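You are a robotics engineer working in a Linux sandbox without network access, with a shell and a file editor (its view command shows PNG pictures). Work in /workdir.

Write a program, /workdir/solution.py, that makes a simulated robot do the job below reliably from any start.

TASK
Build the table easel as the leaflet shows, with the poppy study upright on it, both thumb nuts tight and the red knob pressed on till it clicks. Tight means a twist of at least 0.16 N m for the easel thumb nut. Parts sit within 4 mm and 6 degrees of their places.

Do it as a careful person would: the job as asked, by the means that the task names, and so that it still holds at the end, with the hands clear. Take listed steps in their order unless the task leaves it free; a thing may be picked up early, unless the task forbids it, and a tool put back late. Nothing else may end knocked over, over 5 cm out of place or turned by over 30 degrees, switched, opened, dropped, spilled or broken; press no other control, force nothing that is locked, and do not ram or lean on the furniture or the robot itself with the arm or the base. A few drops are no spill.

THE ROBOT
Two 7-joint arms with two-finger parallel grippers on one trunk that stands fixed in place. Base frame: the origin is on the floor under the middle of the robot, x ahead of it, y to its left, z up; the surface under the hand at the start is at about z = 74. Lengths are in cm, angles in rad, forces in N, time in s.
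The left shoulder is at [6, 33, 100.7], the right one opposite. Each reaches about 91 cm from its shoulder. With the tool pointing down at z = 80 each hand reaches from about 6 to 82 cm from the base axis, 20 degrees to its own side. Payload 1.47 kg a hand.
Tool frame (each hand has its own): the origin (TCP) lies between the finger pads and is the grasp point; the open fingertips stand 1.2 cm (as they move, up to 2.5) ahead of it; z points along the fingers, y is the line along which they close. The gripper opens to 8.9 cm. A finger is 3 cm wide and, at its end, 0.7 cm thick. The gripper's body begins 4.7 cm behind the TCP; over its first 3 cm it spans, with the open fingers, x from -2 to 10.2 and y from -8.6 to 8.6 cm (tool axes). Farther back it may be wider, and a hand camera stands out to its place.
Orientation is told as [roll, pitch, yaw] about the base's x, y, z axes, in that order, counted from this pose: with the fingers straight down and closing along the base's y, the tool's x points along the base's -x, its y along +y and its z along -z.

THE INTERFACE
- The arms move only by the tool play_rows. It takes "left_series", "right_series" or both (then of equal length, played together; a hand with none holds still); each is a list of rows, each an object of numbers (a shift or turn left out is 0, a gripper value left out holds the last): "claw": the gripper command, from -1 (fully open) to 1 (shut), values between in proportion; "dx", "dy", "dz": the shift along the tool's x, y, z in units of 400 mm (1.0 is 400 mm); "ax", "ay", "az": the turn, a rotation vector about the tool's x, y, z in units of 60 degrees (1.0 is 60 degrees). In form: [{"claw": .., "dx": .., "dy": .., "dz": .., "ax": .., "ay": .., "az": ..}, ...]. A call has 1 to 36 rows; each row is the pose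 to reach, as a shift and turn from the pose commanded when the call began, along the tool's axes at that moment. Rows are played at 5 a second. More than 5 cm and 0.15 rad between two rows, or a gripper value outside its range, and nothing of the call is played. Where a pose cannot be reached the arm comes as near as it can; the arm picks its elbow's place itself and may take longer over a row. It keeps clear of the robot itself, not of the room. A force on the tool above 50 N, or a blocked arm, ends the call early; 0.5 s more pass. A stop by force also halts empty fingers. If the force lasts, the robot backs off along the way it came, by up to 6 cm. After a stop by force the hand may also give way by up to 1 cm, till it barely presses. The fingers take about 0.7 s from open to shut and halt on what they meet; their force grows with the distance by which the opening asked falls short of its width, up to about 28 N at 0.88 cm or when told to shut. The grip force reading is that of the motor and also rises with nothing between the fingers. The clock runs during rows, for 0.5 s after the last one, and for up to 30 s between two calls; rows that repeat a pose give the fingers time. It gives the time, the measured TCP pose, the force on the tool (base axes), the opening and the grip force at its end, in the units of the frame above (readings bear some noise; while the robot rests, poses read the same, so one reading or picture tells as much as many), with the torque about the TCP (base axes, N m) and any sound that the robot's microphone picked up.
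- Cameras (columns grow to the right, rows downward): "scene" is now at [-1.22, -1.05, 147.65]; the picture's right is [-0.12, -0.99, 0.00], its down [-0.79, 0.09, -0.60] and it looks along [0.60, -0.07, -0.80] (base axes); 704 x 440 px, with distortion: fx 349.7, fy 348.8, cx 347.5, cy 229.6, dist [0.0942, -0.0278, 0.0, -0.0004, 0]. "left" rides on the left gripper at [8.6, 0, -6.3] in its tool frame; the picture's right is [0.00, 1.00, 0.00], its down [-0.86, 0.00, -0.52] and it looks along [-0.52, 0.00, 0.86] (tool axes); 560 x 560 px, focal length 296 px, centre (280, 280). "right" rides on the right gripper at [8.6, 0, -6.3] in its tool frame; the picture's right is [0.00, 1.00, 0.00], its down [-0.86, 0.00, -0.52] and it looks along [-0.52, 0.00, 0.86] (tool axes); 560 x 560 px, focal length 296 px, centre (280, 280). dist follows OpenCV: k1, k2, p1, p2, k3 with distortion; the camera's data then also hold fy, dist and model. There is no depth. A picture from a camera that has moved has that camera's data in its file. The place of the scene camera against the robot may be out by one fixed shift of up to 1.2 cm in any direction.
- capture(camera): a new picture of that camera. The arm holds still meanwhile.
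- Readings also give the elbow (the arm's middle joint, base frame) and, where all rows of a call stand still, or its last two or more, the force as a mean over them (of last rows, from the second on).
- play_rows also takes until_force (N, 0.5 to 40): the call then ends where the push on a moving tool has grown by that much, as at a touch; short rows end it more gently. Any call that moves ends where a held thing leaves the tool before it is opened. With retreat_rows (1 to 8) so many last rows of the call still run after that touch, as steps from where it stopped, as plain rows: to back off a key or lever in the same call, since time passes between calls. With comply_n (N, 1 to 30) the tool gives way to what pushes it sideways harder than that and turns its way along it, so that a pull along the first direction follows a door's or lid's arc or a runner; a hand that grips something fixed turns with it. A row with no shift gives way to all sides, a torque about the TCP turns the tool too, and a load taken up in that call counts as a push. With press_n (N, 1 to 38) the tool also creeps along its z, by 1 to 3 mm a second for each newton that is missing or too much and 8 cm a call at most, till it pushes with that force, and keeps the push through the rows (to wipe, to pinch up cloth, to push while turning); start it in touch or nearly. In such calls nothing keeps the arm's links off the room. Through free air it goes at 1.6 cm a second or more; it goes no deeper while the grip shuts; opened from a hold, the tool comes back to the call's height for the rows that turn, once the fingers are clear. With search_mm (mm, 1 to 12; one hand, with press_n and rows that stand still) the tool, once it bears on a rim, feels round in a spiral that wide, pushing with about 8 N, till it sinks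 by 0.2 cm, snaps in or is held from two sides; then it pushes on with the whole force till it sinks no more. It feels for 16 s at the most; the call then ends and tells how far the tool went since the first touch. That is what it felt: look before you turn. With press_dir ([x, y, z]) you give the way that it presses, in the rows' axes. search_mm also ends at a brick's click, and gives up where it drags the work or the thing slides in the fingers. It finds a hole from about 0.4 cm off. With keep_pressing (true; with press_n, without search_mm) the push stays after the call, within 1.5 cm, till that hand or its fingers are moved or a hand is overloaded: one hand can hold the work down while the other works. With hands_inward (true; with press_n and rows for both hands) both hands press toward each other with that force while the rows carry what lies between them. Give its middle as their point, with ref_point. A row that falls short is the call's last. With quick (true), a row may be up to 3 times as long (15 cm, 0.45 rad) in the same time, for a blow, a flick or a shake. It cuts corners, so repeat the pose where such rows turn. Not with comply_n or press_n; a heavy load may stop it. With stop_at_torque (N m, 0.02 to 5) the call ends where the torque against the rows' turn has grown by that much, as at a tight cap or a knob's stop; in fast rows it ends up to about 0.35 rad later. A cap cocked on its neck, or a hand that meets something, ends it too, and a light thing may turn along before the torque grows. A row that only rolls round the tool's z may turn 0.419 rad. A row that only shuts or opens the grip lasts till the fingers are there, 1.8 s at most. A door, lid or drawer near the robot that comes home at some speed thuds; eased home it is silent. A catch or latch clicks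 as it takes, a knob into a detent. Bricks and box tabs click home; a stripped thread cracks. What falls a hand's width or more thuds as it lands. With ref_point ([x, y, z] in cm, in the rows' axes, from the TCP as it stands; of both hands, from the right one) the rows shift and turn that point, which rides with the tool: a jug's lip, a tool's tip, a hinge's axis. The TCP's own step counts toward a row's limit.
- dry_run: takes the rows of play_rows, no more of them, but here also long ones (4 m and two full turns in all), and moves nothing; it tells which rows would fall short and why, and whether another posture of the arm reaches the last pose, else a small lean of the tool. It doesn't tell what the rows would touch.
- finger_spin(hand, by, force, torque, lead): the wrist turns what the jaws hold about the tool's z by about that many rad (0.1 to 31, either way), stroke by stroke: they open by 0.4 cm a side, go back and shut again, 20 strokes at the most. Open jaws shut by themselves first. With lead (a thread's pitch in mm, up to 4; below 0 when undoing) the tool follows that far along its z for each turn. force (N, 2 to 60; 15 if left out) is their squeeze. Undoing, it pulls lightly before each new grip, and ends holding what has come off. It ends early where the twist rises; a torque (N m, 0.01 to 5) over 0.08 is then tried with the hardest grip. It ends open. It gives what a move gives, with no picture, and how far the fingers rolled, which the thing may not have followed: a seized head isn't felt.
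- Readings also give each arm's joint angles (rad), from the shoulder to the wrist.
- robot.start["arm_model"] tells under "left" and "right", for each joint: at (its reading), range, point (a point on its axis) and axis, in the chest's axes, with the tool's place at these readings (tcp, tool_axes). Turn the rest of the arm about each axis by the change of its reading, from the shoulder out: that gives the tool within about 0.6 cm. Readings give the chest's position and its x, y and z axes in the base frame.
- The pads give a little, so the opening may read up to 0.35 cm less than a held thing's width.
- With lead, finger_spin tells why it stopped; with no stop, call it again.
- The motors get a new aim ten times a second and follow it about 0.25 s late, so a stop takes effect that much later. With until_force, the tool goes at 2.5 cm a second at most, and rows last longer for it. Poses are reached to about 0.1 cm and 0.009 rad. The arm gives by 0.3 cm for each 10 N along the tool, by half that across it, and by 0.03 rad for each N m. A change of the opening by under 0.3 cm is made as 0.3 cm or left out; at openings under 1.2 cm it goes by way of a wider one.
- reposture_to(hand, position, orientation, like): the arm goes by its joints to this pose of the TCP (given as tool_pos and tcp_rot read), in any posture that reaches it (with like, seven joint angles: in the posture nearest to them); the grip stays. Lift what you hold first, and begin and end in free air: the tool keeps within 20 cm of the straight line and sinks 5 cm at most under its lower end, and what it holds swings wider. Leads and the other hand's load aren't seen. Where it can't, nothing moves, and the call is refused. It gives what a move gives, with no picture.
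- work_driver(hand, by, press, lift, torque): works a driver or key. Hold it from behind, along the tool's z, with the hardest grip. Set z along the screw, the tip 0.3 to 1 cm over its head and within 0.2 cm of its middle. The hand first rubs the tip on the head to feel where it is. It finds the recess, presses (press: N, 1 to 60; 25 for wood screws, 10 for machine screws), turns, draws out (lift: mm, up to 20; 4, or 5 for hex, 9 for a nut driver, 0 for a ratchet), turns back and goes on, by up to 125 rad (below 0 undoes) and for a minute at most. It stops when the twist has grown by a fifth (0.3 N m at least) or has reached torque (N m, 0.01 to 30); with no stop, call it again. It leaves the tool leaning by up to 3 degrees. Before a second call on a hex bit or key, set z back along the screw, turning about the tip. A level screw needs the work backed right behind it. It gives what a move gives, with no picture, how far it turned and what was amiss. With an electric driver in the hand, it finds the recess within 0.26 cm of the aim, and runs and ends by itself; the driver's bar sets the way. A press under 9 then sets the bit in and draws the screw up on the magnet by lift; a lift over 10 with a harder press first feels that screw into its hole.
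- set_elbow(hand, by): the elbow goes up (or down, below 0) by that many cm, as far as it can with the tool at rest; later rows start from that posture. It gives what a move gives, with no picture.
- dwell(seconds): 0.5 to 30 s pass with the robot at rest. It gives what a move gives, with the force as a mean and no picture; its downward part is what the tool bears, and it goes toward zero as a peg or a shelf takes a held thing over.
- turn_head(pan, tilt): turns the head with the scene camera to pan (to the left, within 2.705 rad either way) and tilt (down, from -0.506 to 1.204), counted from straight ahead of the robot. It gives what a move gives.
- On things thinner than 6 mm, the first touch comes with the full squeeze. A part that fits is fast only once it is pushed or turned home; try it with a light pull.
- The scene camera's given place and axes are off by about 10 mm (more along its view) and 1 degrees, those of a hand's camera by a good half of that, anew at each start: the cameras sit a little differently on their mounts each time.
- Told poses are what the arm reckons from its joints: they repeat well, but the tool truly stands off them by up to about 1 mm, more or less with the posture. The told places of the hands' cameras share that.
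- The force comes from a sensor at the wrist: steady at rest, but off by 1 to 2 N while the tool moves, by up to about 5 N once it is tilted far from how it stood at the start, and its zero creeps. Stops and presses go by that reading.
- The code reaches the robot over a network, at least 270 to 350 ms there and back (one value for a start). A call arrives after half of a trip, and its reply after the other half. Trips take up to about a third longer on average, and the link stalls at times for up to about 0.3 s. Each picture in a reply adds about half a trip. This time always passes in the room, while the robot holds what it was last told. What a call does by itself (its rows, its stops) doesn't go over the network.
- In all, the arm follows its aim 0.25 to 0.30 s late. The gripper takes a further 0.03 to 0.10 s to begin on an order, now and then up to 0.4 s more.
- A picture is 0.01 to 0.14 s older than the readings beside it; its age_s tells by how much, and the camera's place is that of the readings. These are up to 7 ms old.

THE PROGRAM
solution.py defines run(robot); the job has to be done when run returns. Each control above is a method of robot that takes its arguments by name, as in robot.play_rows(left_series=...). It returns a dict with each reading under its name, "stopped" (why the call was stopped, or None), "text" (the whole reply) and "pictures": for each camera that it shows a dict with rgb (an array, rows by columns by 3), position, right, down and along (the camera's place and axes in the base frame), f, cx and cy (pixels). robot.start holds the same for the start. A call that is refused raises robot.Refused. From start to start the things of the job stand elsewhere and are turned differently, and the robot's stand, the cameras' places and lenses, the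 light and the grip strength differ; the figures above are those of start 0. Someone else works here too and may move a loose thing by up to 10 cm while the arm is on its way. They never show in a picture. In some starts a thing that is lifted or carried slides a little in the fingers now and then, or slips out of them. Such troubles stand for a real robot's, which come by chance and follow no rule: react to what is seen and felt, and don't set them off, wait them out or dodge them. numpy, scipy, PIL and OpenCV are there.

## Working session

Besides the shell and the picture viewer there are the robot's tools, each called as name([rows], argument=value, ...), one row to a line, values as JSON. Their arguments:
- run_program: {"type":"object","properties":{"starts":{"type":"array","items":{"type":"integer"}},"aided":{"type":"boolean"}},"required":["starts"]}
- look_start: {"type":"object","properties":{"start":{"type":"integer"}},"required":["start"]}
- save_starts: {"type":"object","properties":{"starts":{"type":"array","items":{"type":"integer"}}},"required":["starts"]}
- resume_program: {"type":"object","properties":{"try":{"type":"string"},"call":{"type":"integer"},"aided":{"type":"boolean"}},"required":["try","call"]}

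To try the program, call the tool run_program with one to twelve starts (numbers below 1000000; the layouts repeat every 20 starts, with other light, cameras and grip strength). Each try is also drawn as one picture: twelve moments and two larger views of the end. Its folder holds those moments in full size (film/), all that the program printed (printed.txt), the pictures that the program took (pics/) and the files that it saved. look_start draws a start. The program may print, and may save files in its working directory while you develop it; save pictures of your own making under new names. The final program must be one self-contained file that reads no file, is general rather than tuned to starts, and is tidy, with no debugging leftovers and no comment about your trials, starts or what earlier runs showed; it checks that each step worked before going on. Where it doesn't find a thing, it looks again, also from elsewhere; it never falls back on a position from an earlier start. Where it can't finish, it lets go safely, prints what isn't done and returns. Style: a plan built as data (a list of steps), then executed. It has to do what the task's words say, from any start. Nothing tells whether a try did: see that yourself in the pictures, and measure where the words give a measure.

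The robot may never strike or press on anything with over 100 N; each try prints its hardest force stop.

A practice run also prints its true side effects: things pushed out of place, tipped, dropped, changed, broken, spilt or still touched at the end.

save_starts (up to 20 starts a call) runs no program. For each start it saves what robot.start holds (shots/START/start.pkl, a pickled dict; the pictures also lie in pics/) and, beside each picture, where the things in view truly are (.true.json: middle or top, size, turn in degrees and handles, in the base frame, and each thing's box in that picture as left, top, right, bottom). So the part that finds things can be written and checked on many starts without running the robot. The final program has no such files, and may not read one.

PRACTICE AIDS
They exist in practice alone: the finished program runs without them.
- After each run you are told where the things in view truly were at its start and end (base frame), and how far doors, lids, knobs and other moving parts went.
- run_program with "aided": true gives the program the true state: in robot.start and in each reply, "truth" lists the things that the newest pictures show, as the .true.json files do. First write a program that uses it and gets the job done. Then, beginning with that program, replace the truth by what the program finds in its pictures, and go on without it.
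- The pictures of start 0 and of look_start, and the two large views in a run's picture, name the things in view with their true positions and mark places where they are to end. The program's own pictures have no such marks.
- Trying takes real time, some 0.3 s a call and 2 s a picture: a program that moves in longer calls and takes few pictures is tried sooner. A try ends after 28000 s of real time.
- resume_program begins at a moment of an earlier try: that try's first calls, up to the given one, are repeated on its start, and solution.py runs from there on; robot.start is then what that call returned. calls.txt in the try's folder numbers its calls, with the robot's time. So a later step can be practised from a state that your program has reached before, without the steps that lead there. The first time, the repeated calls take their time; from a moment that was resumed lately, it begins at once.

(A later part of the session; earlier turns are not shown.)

View /workdir/v/l0.png

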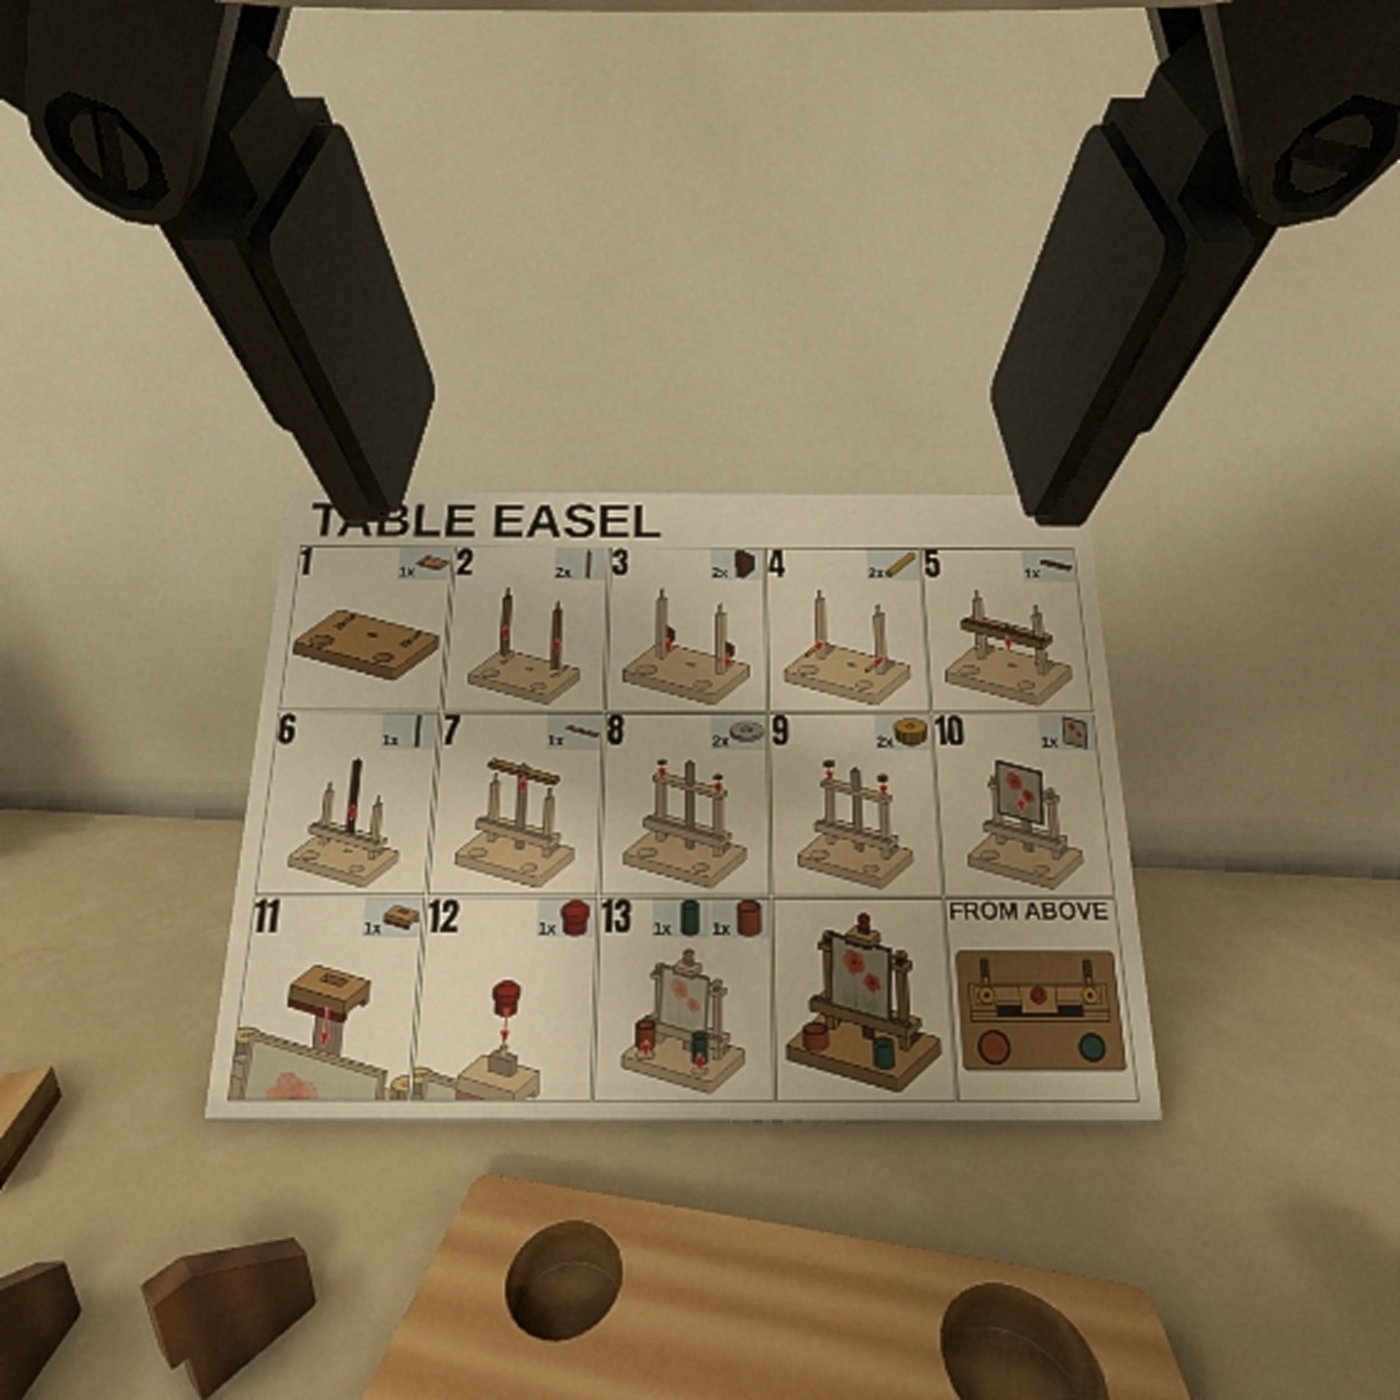

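View /workdir/v/l3.png

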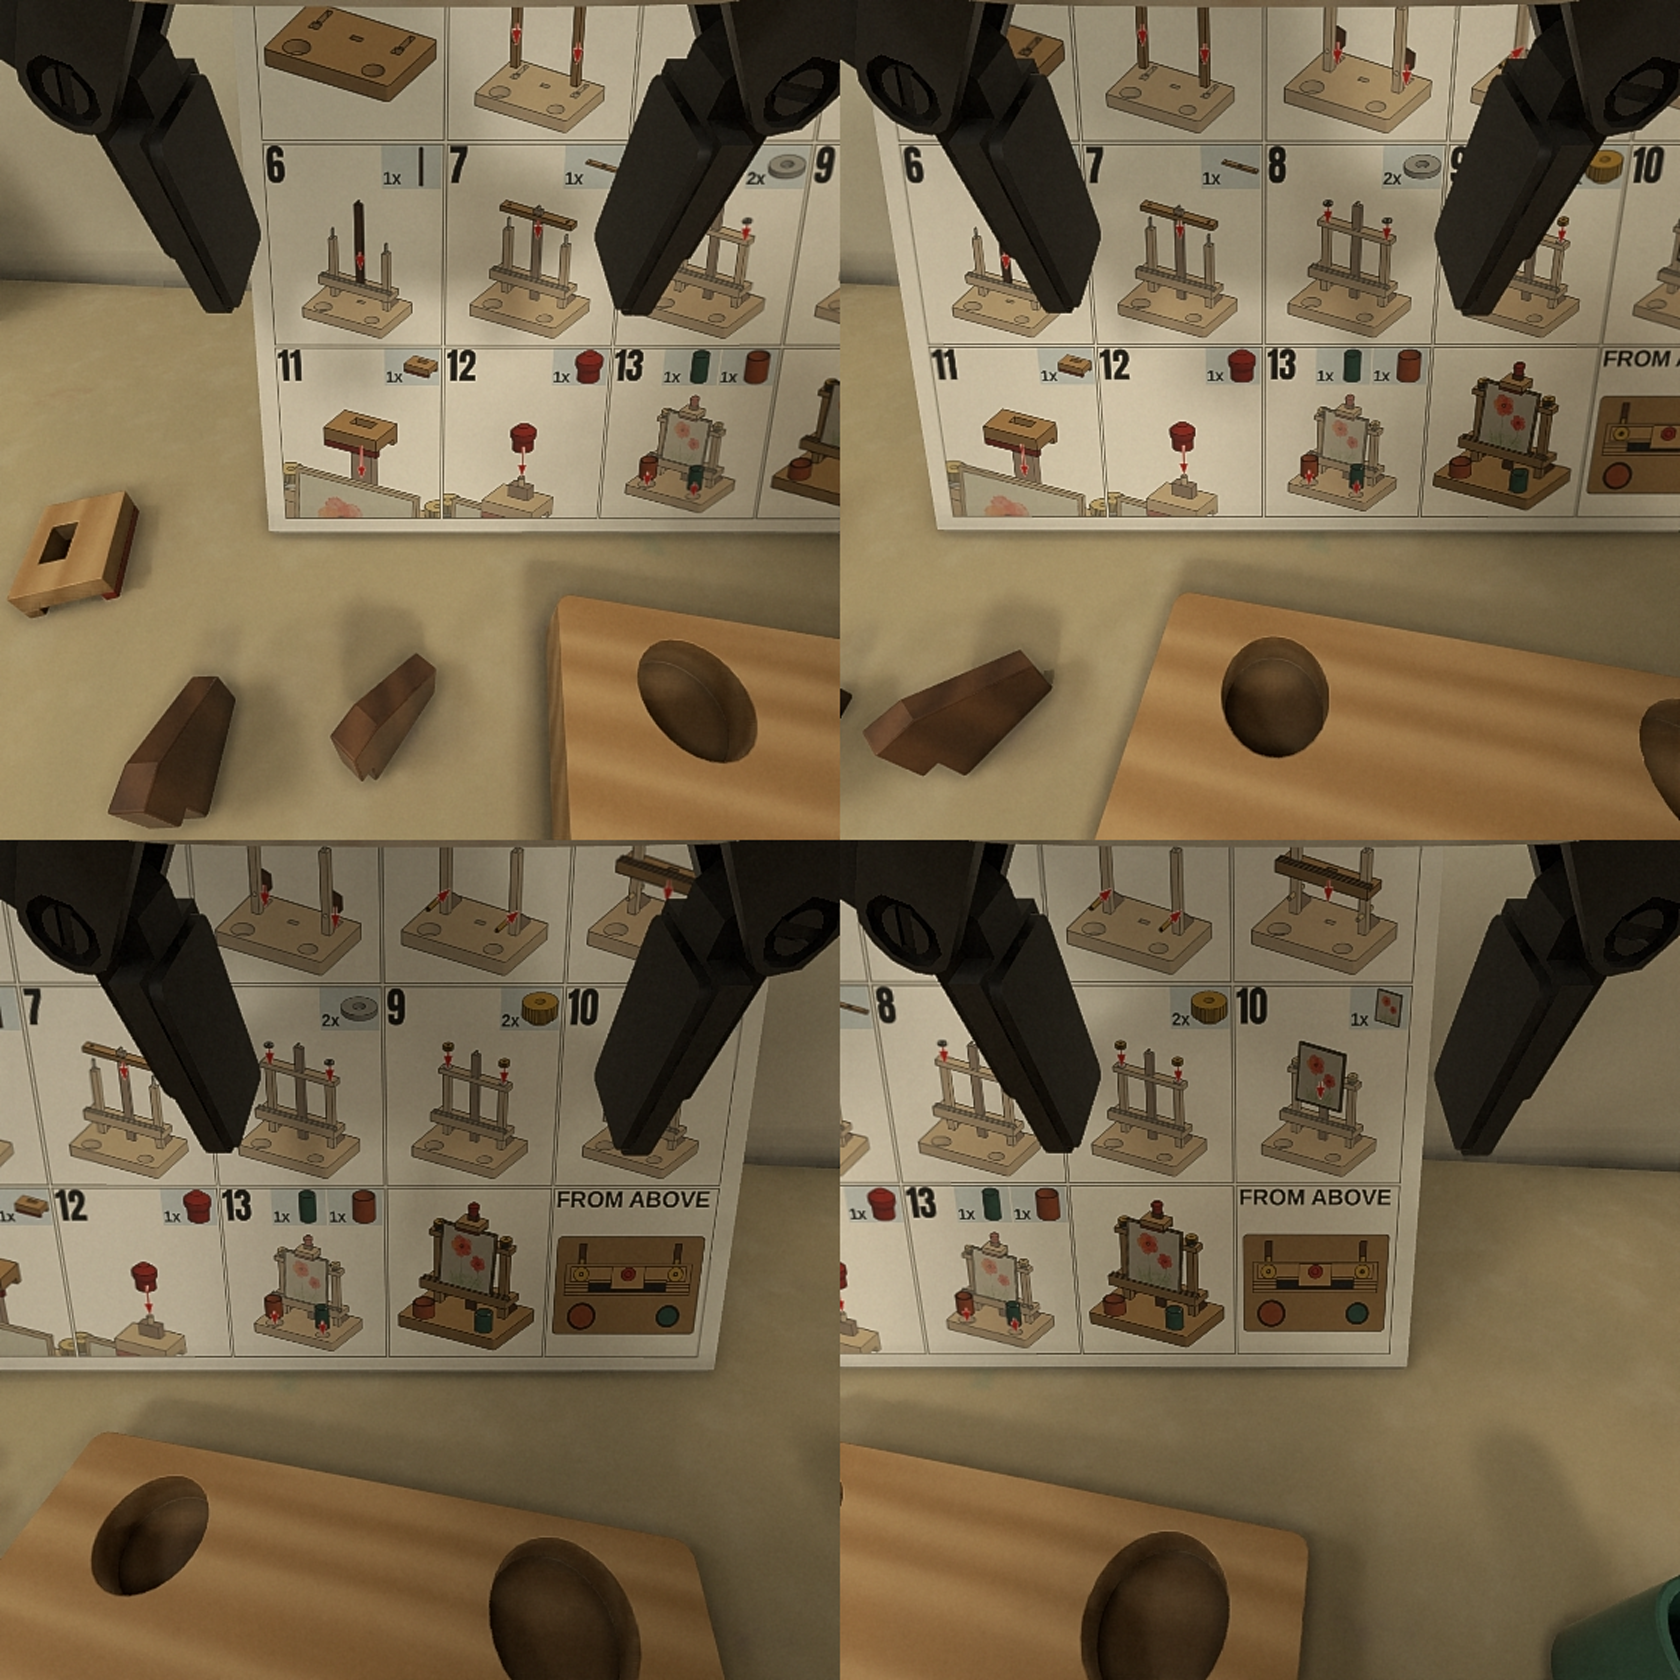

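```bash
cd /workdir; python3 - <<'E'
from geo import *
import glob
fs=sorted(glob.glob('runs/003_start12/pics/*_left.png'))
P=[loadpic(f) for f in fs]
L=P[0]; A=P[1]
def r(u,v): return 559-u/2.5,559-v/2.5
print(tri([(L,390,322),(A,*r(206,1117))]),tri([(L,146,338),(A,*r(1161,1119))]))
# homographies via features
sift=cv2.SIFT_create()
W,H=2100,1550
src=np.float32([r(300,546),r(1075,548),r(1139,1100),r(228,1099)]); dst=np.float32([[50,150],[2050,150],[2050,1500],[50,1500]])
H0=cv2.getPerspectiveTransform(src,dst)
ref=cv2.warpPerspective(A['rgb'],H0,(W,H),flags=cv2.INTER_CUBIC)
k0,d0=sift.detectAndCompute(cv2.cvtColor(cv2.resize(ref,None,fx=.3,fy=.3,interpolation=cv2.INTER_AREA),cv2.COLOR_RGB2GRAY),None)
acc=np.zeros((H,W,3));wt=np.zeros((H,W))
for p in P[2:]:
    k,d=sift.detectAndCompute(cv2.cvtColor(p['rgb'],cv2.COLOR_RGB2GRAY),None)
    m=[a for a,b in cv2.BFMatcher().knnMatch(d,d0,k=2) if a.distance<.75*b.distance]
    Hk,inl=cv2.findHomography(np.float32([k[a.queryIdx].pt for a in m]),np.float32([k0[a.trainIdx].pt for a in m])/.3,cv2.RANSAC,5)
    print(len(m),inl.sum())
    w=cv2.warpPerspective(p['rgb'],Hk,(W,H),flags=cv2.INTER_LANCZOS4)
    cv2.imwrite(f'v/rect{len(glob.glob("v/rect*"))}.png',w[:,:,::-1])
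E
python3 montage.py v/m.png 4 0.25 v/rect{0,1,2,3,4,5,6,7,8,9,10,11}.png
```

```text
[60.88716174 14.70670453 75.83593356] [ 61.89997082 -23.50160052  78.32391696]
201 140
266 202
288 229
235 178
229 181
267 217
290 228
220 159
127 99
175 135
158 133
130 107
```

View /workdir/v/m.png

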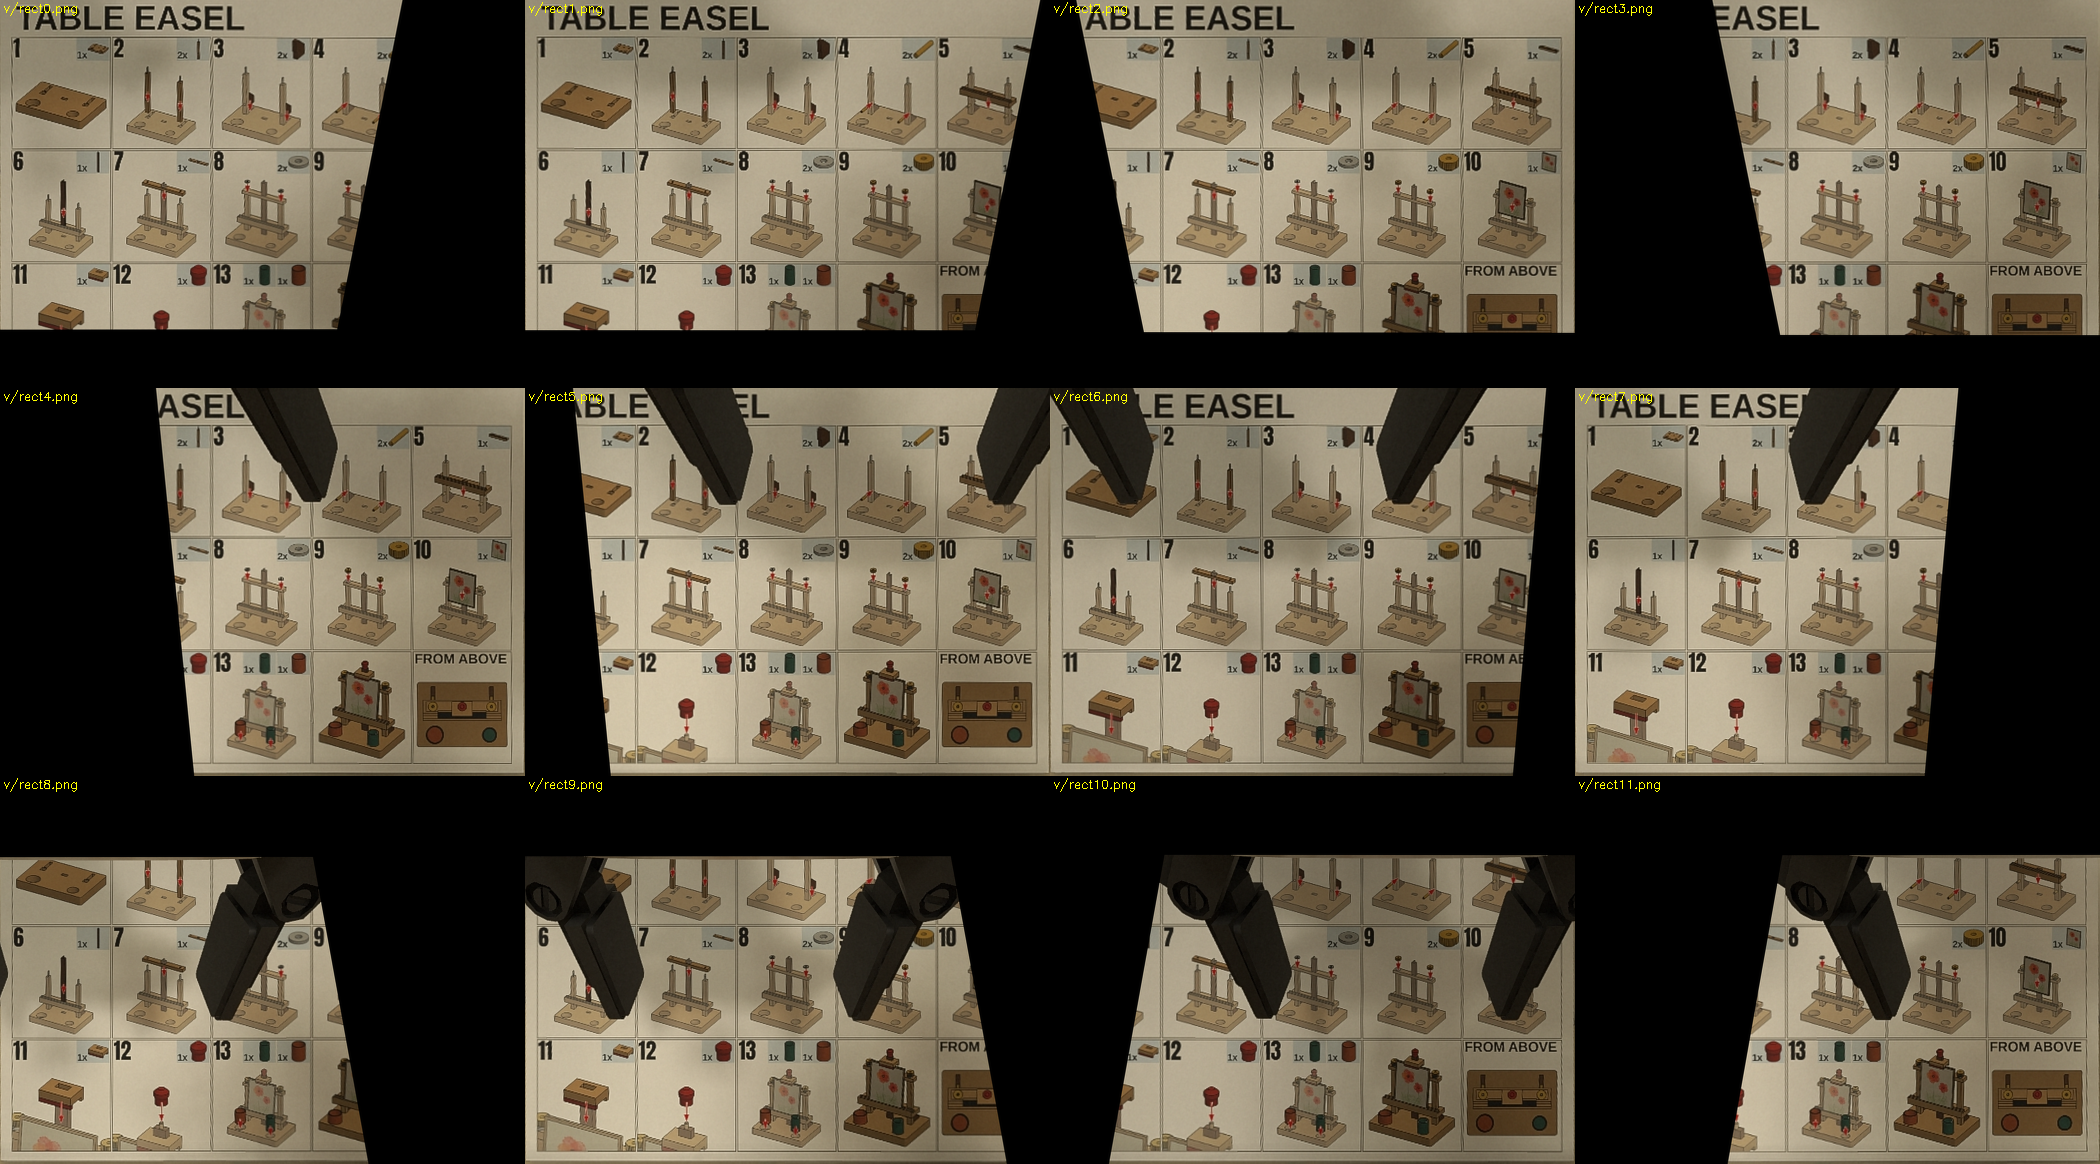

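```bash
cd /workdir; python3 - <<'E'
import cv2,numpy as np
R=[cv2.imread(f'v/rect{i}.png') for i in range(12)]
def panel(k,n):
    c=(n-1)%5; r=(n-1)//5
    im=R[k][150+r*450:600+r*450,50+c*400:450+c*400].astype(float)
    im=im/np.percentile(im.reshape(-1,3),70,axis=0)*235
    im=np.clip(im,0,255)/255
    return cv2.resize((im**0.85*255).astype(np.uint8),None,fx=1.6,fy=1.6,interpolation=cv2.INTER_CUBIC)
cv2.imwrite('v/p1.png',np.vstack([np.hstack([panel(7,1),panel(7,2),panel(1,3)]),np.hstack([panel(2,4),panel(4,5),panel(8,6)])]))
cv2.imwrite('v/p2.png',np.vstack([np.hstack([panel(9,7),panel(11,10),panel(8,11)]),np.hstack([panel(9,12),panel(11,14),panel(11,15)])]))
E
```

```text
(no output)
```

View /workdir/v/p1.png

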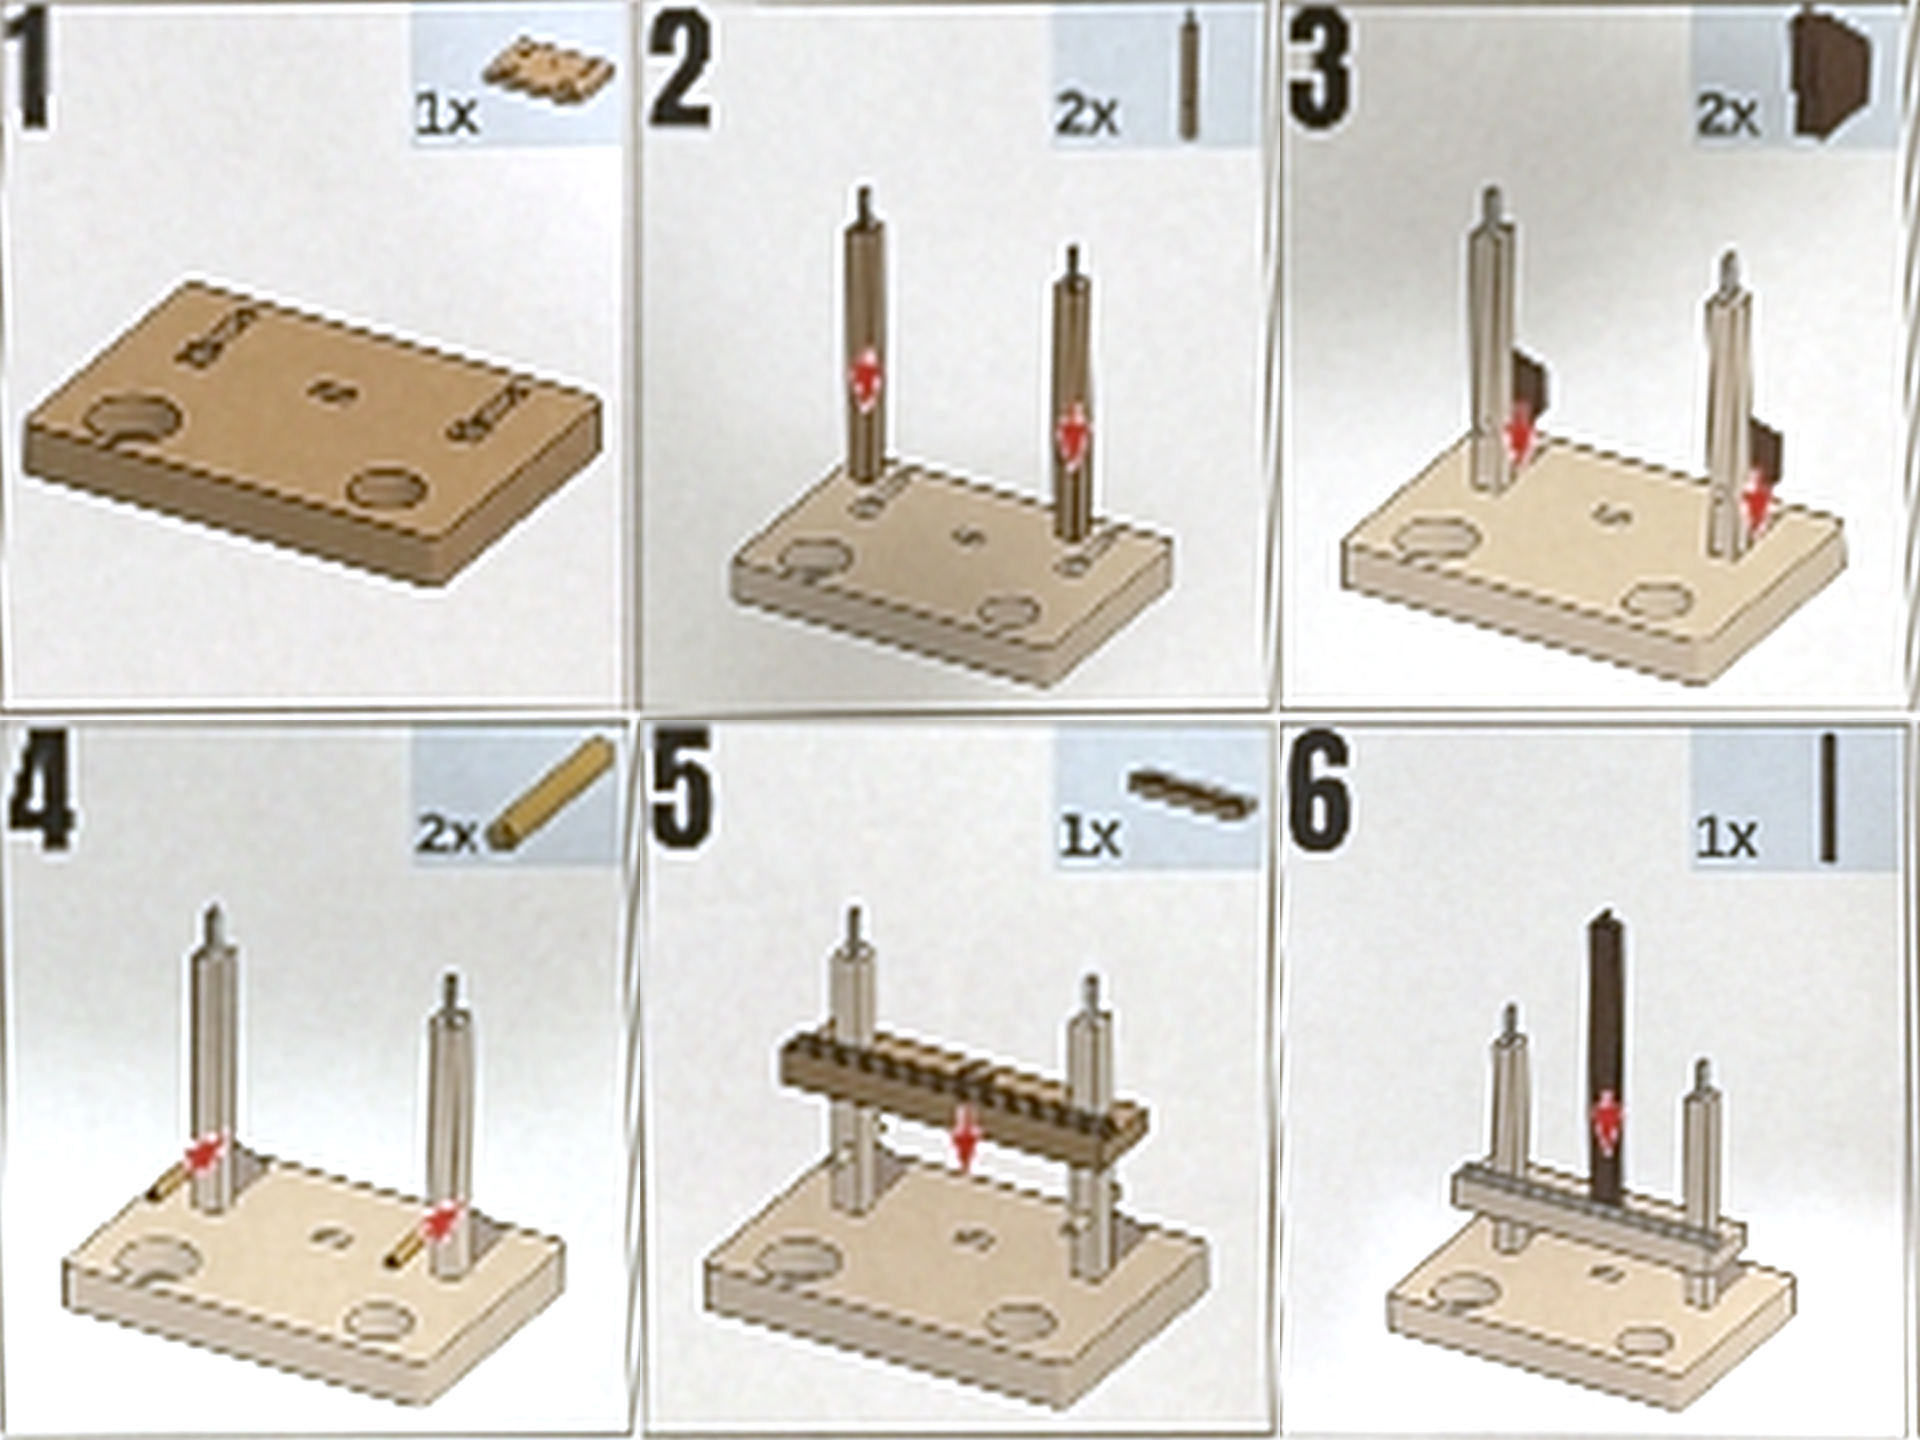

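View /workdir/v/p2.png

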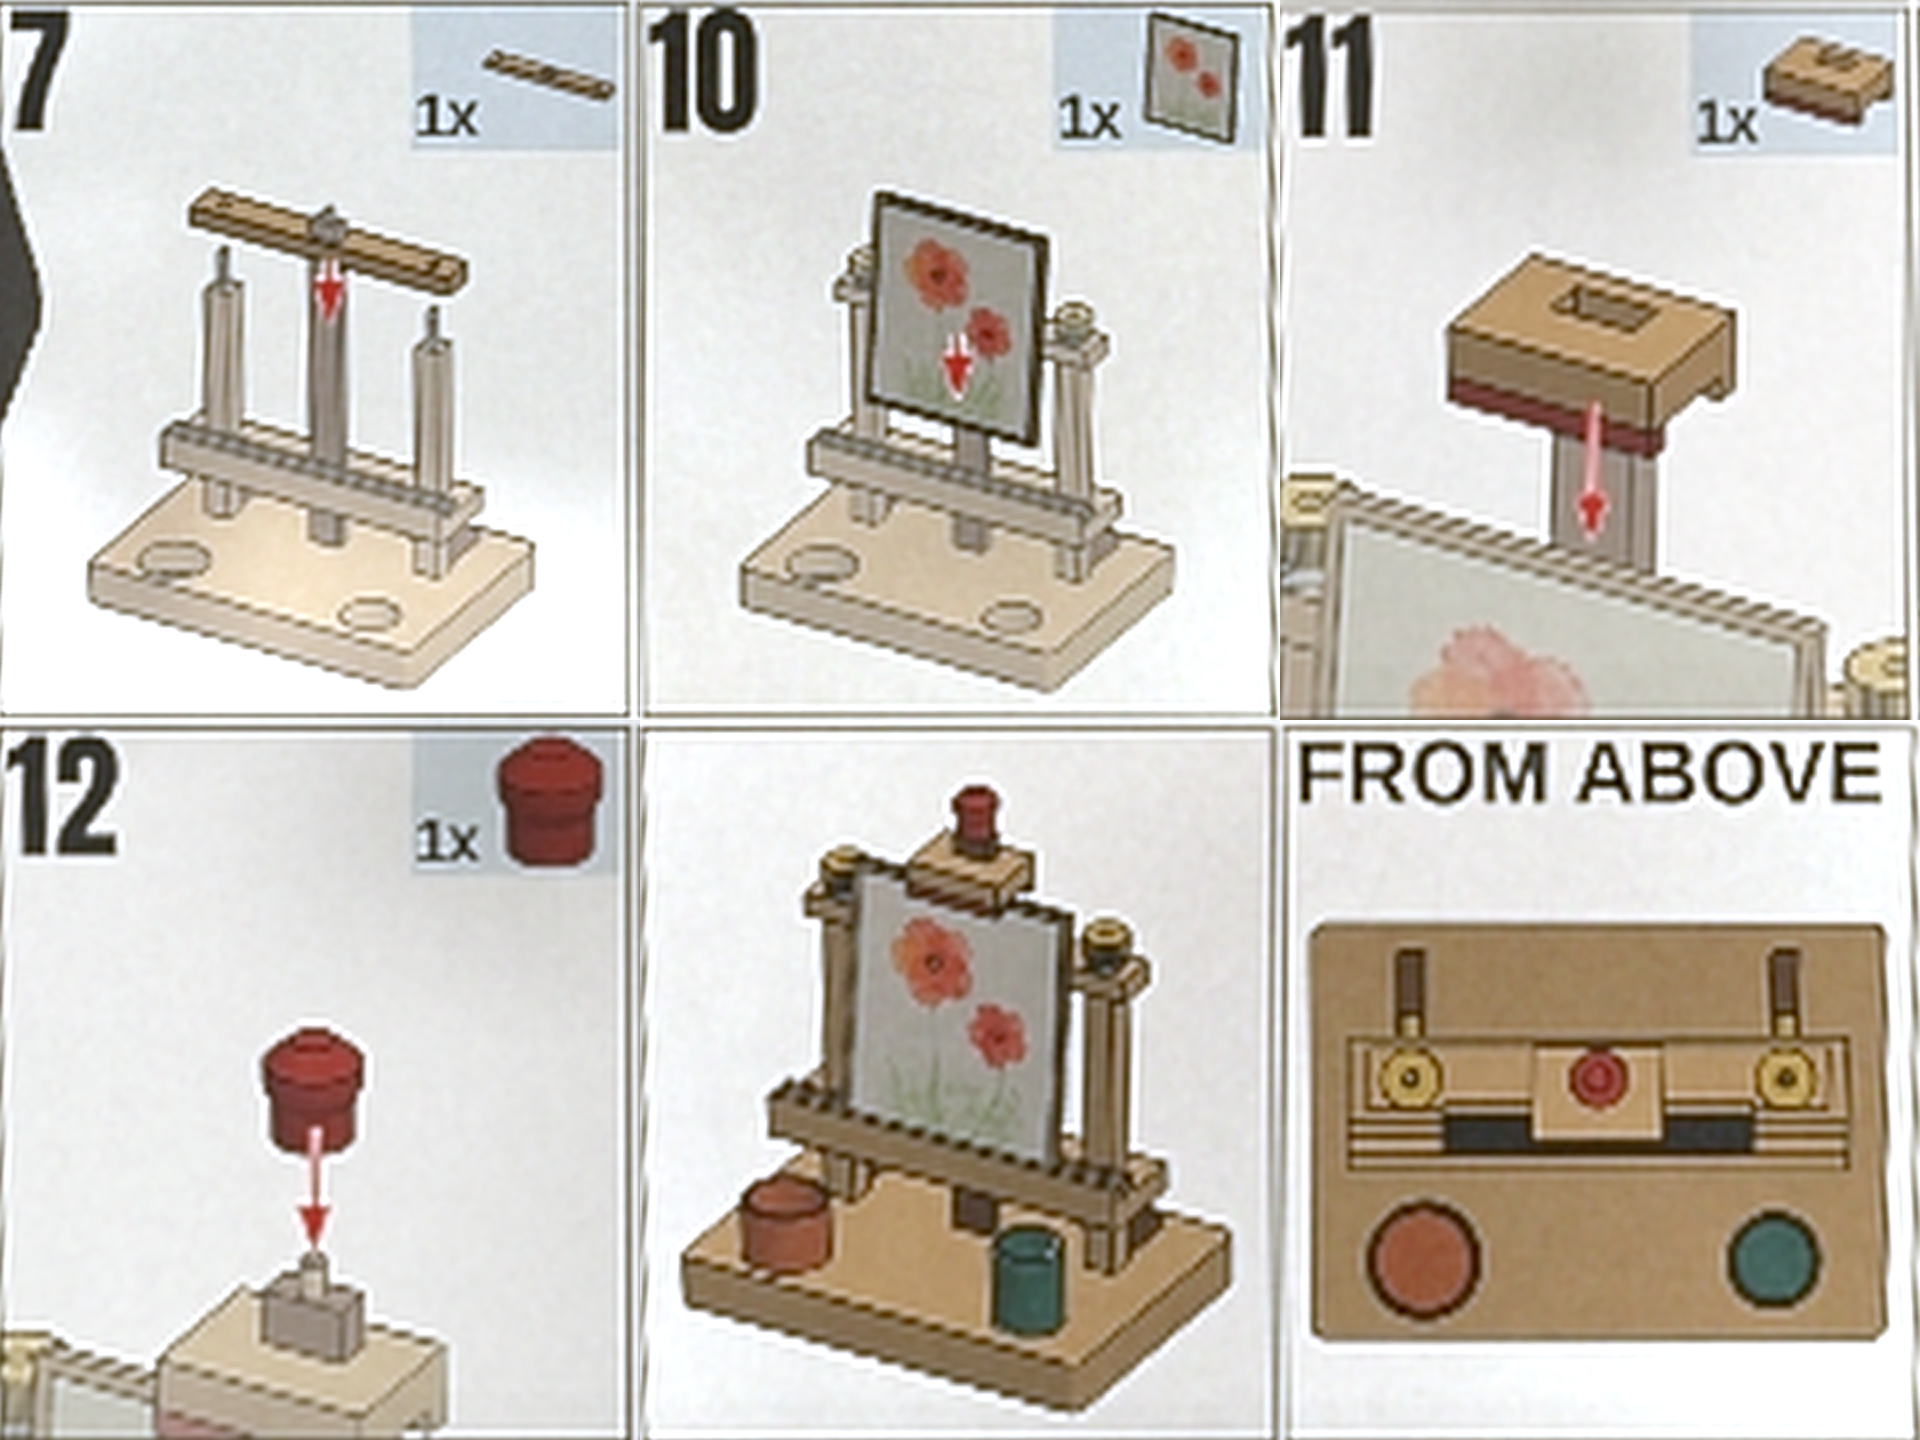

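```bash
cd /workdir; cat lib0.py > solution.py; cat >> solution.py <<'E'
def run(robot):
    L=Arm(robot,'left'); Rr=Arm(robot,'right')
    def view(A,t,yaw,pitch=0,d=16,roll=0):
        R=rpy(roll,pitch,yaw)
        p=np.array(t)-R@(CAM+ALONG*d)
        if np.linalg.norm((p-A.p)[:2])>12: A.go([*A.p[:2],max(A.p[2],92)]); A.go([*p[:2],max(p[2],92)],R)
        A.look(t,R,d)
    # base
    for y in (0,-0.9,-1.7): view(L,[49.6,-8.5,76.8],y,0.2,22)
    view(L,[47,-1,76.8],0,0.3,15); view(L,[48,-8,76.8],0,0.3,15)
    view(L,[47,-1,76.8],-1.5,0.,15)
    # braces, clamp
    view(L,[53,12,76],0,0.2,19); view(L,[53,12,76],-1.4,-0.2,19); view(L,[53,15,76],-1.5,-0.5,17)
    view(L,[59.4,24.7,75],0,0.3,15); view(L,[59.4,24.7,75],-1.2,-0.4,15); view(L,[59.4,24.7,75],0.4,-0.4,15)
    # uprights
    view(L,[41,23,75],0,0.3,15); view(L,[27,25,75],0,0.3,15); view(L,[34,23,75],-1.5,0.2,20); view(L,[26,24,75],-1.5,-0.3,14); view(L,[44,22,75],-1.5,-0.3,14)
    view(L,[24,24,75],0,-0.4,15)
    # ledge, rail
    view(L,[33,3,75.5],0,0.3,19); view(L,[35,10,75.5],-1.8,-0.4,15); view(L,[35,10,75.5],-0.3,0.3,14); view(L,[24,-2,75],0,0.3,17)
    view(L,[33,3,75.5],-2.6,0,17)
    L.go([*L.p[:2],100]); L.go([35,30,105],rpy(0,0,0))
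    A=Rr
    view(A,[29.5,-22,76],0,0.3,16); view(A,[29.5,-19,76],1.5,-0.2,15); view(A,[29.5,-26,76],0,-0.3,14);  view(A,[29.5,-19,76],0,-0.3,14)
    view(A,[22,-26,75],0,0.3,15); view(A,[22,-26,75],1.2,-0.5,14)
    view(A,[36,-31,80],0,0,28); view(A,[30,-42,75],0.5,0.2,25)
    A.go([*A.p[:2],100])
    robot.capture(camera='scene')
E
```

```text
(no output)
```

run_program(starts=[12])

```text
start 12: the program ran to its end; ended at 133 s after 82 calls; force stops 0; side effects: none; picture: runs/004_start12/film.png
truly, at the start (base frame, cm): easel base middle [49.6, -8.5, 75.4], turned 86.0 degrees; easel upright middle [32.7, 29.0, 74.8], turned -95.0 degrees; easel brace middle [52.1, 15.1, 76.4], turned -82.0 degrees; shelf pin middle [29.2, -17.0, 76.0], turned -87.0 degrees; steel washer middle [29.5, -24.5, 75.6], turned -87.0 degrees; easel upright middle [37.3, 22.7, 74.8], turned -91.0 degrees; easel brace middle [53.8, 8.5, 76.4], turned -121.0 degrees; shelf pin middle [29.4, -20.8, 76.0], turned -87.0 degrees; steel washer middle [29.7, -28.3, 75.6], turned -87.0 degrees; easel ledge middle [33.8, 3.6, 75.1], turned 73.0 degrees; easel mast middle [34.2, 18.1, 74.5], turned -88.0 degrees; easel cross rail middle [23.3, -1.8, 74.6], turned 92.0 degrees; poppy study board middle [41.5, -31.4, 81.5], turned -106.0 degrees; top clamp middle [59.4, 24.7, 74.9], turned 22.0 degrees; small water pot middle [25.4, -36.6, 76.5], turned -60.0 degrees; brush beaker middle [54.0, -30.6, 77.1], turned 163.0 degrees
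truly, at the end (base frame, cm): easel base middle [49.6, -8.5, 75.4], turned 86.0 degrees; easel upright middle [32.7, 29.0, 74.8], turned -95.0 degrees; shelf pin middle [29.2, -17.0, 76.0], turned -87.0 degrees; steel washer middle [29.5, -24.5, 75.6], turned -87.0 degrees; easel upright middle [37.3, 22.7, 74.8], turned -91.0 degrees; easel brace middle [53.8, 8.5, 76.4], turned -121.0 degrees; shelf pin middle [29.4, -20.8, 76.0], turned -87.0 degrees; steel washer middle [29.7, -28.3, 75.6], turned -87.0 degrees; easel ledge middle [33.8, 3.6, 75.1], turned 73.0 degrees; easel mast middle [34.2, 18.1, 74.5], turned -88.0 degrees; easel cross rail middle [23.3, -1.8, 74.6], turned 92.0 degrees; poppy study board middle [41.5, -31.4, 81.5], turned -106.0 degrees; small water pot middle [25.4, -36.6, 76.5], turned -60.0 degrees; brush beaker middle [54.0, -30.6, 77.1], turned 163.0 degrees; easel thumb nut middle [32.1, -42.2, 74.6], turned 34.0 degrees; easel thumb nut middle [27.0, -48.1, 74.6], turned -62.0 degrees
 [-7.86 -6.65  1.25] [0.217 0.068 0.444] F [-0.2, -0.2, -0.1]
left go [43.97 22.37 80.84] err [-9.18 -4.53  1.57] [0.219 0.066 0.442] F [0.0, 0.3, 0.0]
left go [43.97 22.37 92.  ] err [-7.87 -6.7   1.29] [0.218 0.064 0.442] F [-0.3, -0.1, -0.2]
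left go [22.24 24.   92.  ] err [ -6.38 -16.36   2.05] [0.213 0.064 0.442] F [0.3, 0.7, -0.2]
left go [22.24 24.   81.36] err [ -7.63 -14.16   2.3 ] [0.222 0.063 0.443] F [0.0, 0.1, 0.2]
left go [22.24 24.   92.  ] err [ -6.4  -16.26   2.08] [0.217 0.067 0.44 ] F [-0.2, 0.4, 0.0]
left go [34.79  3.   92.  ] err [ 1.18 -8.37 -2.86] [0.218 0.067 0.442] F [0.4, -0.3, 0.3]
left go [34.79  3.   85.38] err [ 0.4  -7.1  -2.73] [0.219 0.065 0.442] F [0.0, -0.2, 0.2]
left go [35.4  11.72 81.86] err [-3.7  -7.15 -0.68] [0.213 0.064 0.44 ] F [0.0, -0.4, -0.2]
left go [37.86  9.12 80.53] err [-3.03 -5.56 -1.32] [0.217 0.066 0.441] F [0.1, -0.4, 0.0]
left go [37.86  9.12 92.  ] err [-1.76 -7.77 -1.56] [0.217 0.066 0.443] F [0.2, -0.3, -0.1]
left go [26.27 -2.   92.  ] err [  4.19 -11.36  -3.86] [0.215 0.068 0.444] F [0.2, -0.5, 0.1]
left go [26.27 -2.   82.94] err [ 3.   -9.59 -3.55] [0.219 0.07  0.441] F [-0.2, -0.3, 0.2]
left go [33.15  3.09 83.76] err [-0.34 -8.67 -2.92] [0.298 0.05  0.889] F [0.4, -0.1, 0.2]
left go [ 33.15   3.09 100.  ] err [  1.13 -10.69 -10.69] [0.296 0.054 0.891] F [0.0, -0.4, -0.1]
left go [ 35.  30. 105.] err [-19.12 -21.44  -3.25] [0.302 0.052 0.895] F [0.2, 0.0, 0.3]
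right go [ 42.04 -48.38 103.02] err [0. 0. 0.] [0. 0. 0.] F [-0.1, 0.1, -0.1]
right go [ 32.01 -22.    92.  ] err [-0.06 -0.02  0.03] [-0.003 -0.005 -0.001] F [-0.4, 0.5, -0.4]
right go [ 32.01 -22.    82.97] err [-0.02 -0.02 -0.06] [0.    0.004 0.   ] F [-0.4, 0.5, -0.7]
right go [ 29.47 -19.46  82.58] err [-0.02  0.04 -0.05] [-0.003 -0.002  0.001] F [0.3, 0.4, 0.1]
right go [ 29.13 -26.    81.84] err [0.24 3.18 0.37] [-0.038  0.04   0.729] F [0.3, 0.2, 0.2]
right go [ 29.13 -19.    81.84] err [ 0.12 -3.5   0.38] [-0.038  0.041  0.73 ] F [0.2, 0.1, 0.0]
right go [ 24.75 -26.    81.  ] err [ 5.92 -4.66  0.8 ] [-0.031  0.049  0.729] F [-0.7, 0.8, -0.3]
right go [ 21.45 -27.42  80.65] err [ 7.6  -6.53  0.94] [-0.032  0.046  0.725] F [0.3, -0.3, -0.2]
right go [ 30.14 -31.    97.68] err [8.33 1.06 0.46] [-0.039  0.048  0.726] F [-0.3, 0.6, -0.1]
right go [ 28.92 -42.59  90.66] err [16.15  2.79  0.74] [-0.038  0.05   0.724] F [-0.8, 0.7, -0.5]
right go [ 28.92 -42.59 100.  ] err [16.38  3.28  0.86] [-0.038  0.047  0.724] F [-0.4, 0.6, 0.0]
```

```bash
cd /workdir; ls runs; ls runs/004*/pics/*.png | tr '\n' ' '; grep -c . runs/004*/calls.txt; grep STOP -A1 runs/004*/printed.txt
```

```text
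002_start12
003_start12
004_start12
runs/004_start12/pics/000_left.png runs/004_start12/pics/000_right.png runs/004_start12/pics/000_scene.png runs/004_start12/pics/002_left.png runs/004_start12/pics/005_left.png runs/004_start12/pics/007_left.png runs/004_start12/pics/010_left.png runs/004_start12/pics/012_left.png runs/004_start12/pics/015_left.png runs/004_start12/pics/020_left.png runs/004_start12/pics/023_left.png runs/004_start12/pics/025_left.png runs/004_start12/pics/028_left.png runs/004_start12/pics/030_left.png runs/004_start12/pics/033_left.png runs/004_start12/pics/038_left.png runs/004_start12/pics/043_left.png runs/004_start12/pics/045_left.png runs/004_start12/pics/048_left.png runs/004_start12/pics/053_left.png runs/004_start12/pics/058_left.png runs/004_start12/pics/063_left.png runs/004_start12/pics/066_left.png runs/004_start12/pics/068_left.png runs/004_start12/pics/073_left.png runs/004_start12/pics/076_left.png runs/004_start12/pics/083_right.png runs/004_start12/pics/086_right.png runs/004_start12/pics/089_right.png runs/004_start12/pics/091_right.png runs/004_start12/pics/093_right.png runs/004_start12/pics/096_right.png runs/004_start12/pics/098_right.png runs/004_start12/pics/100_right.png runs/004_start12/pics/103_scene.png 82
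```

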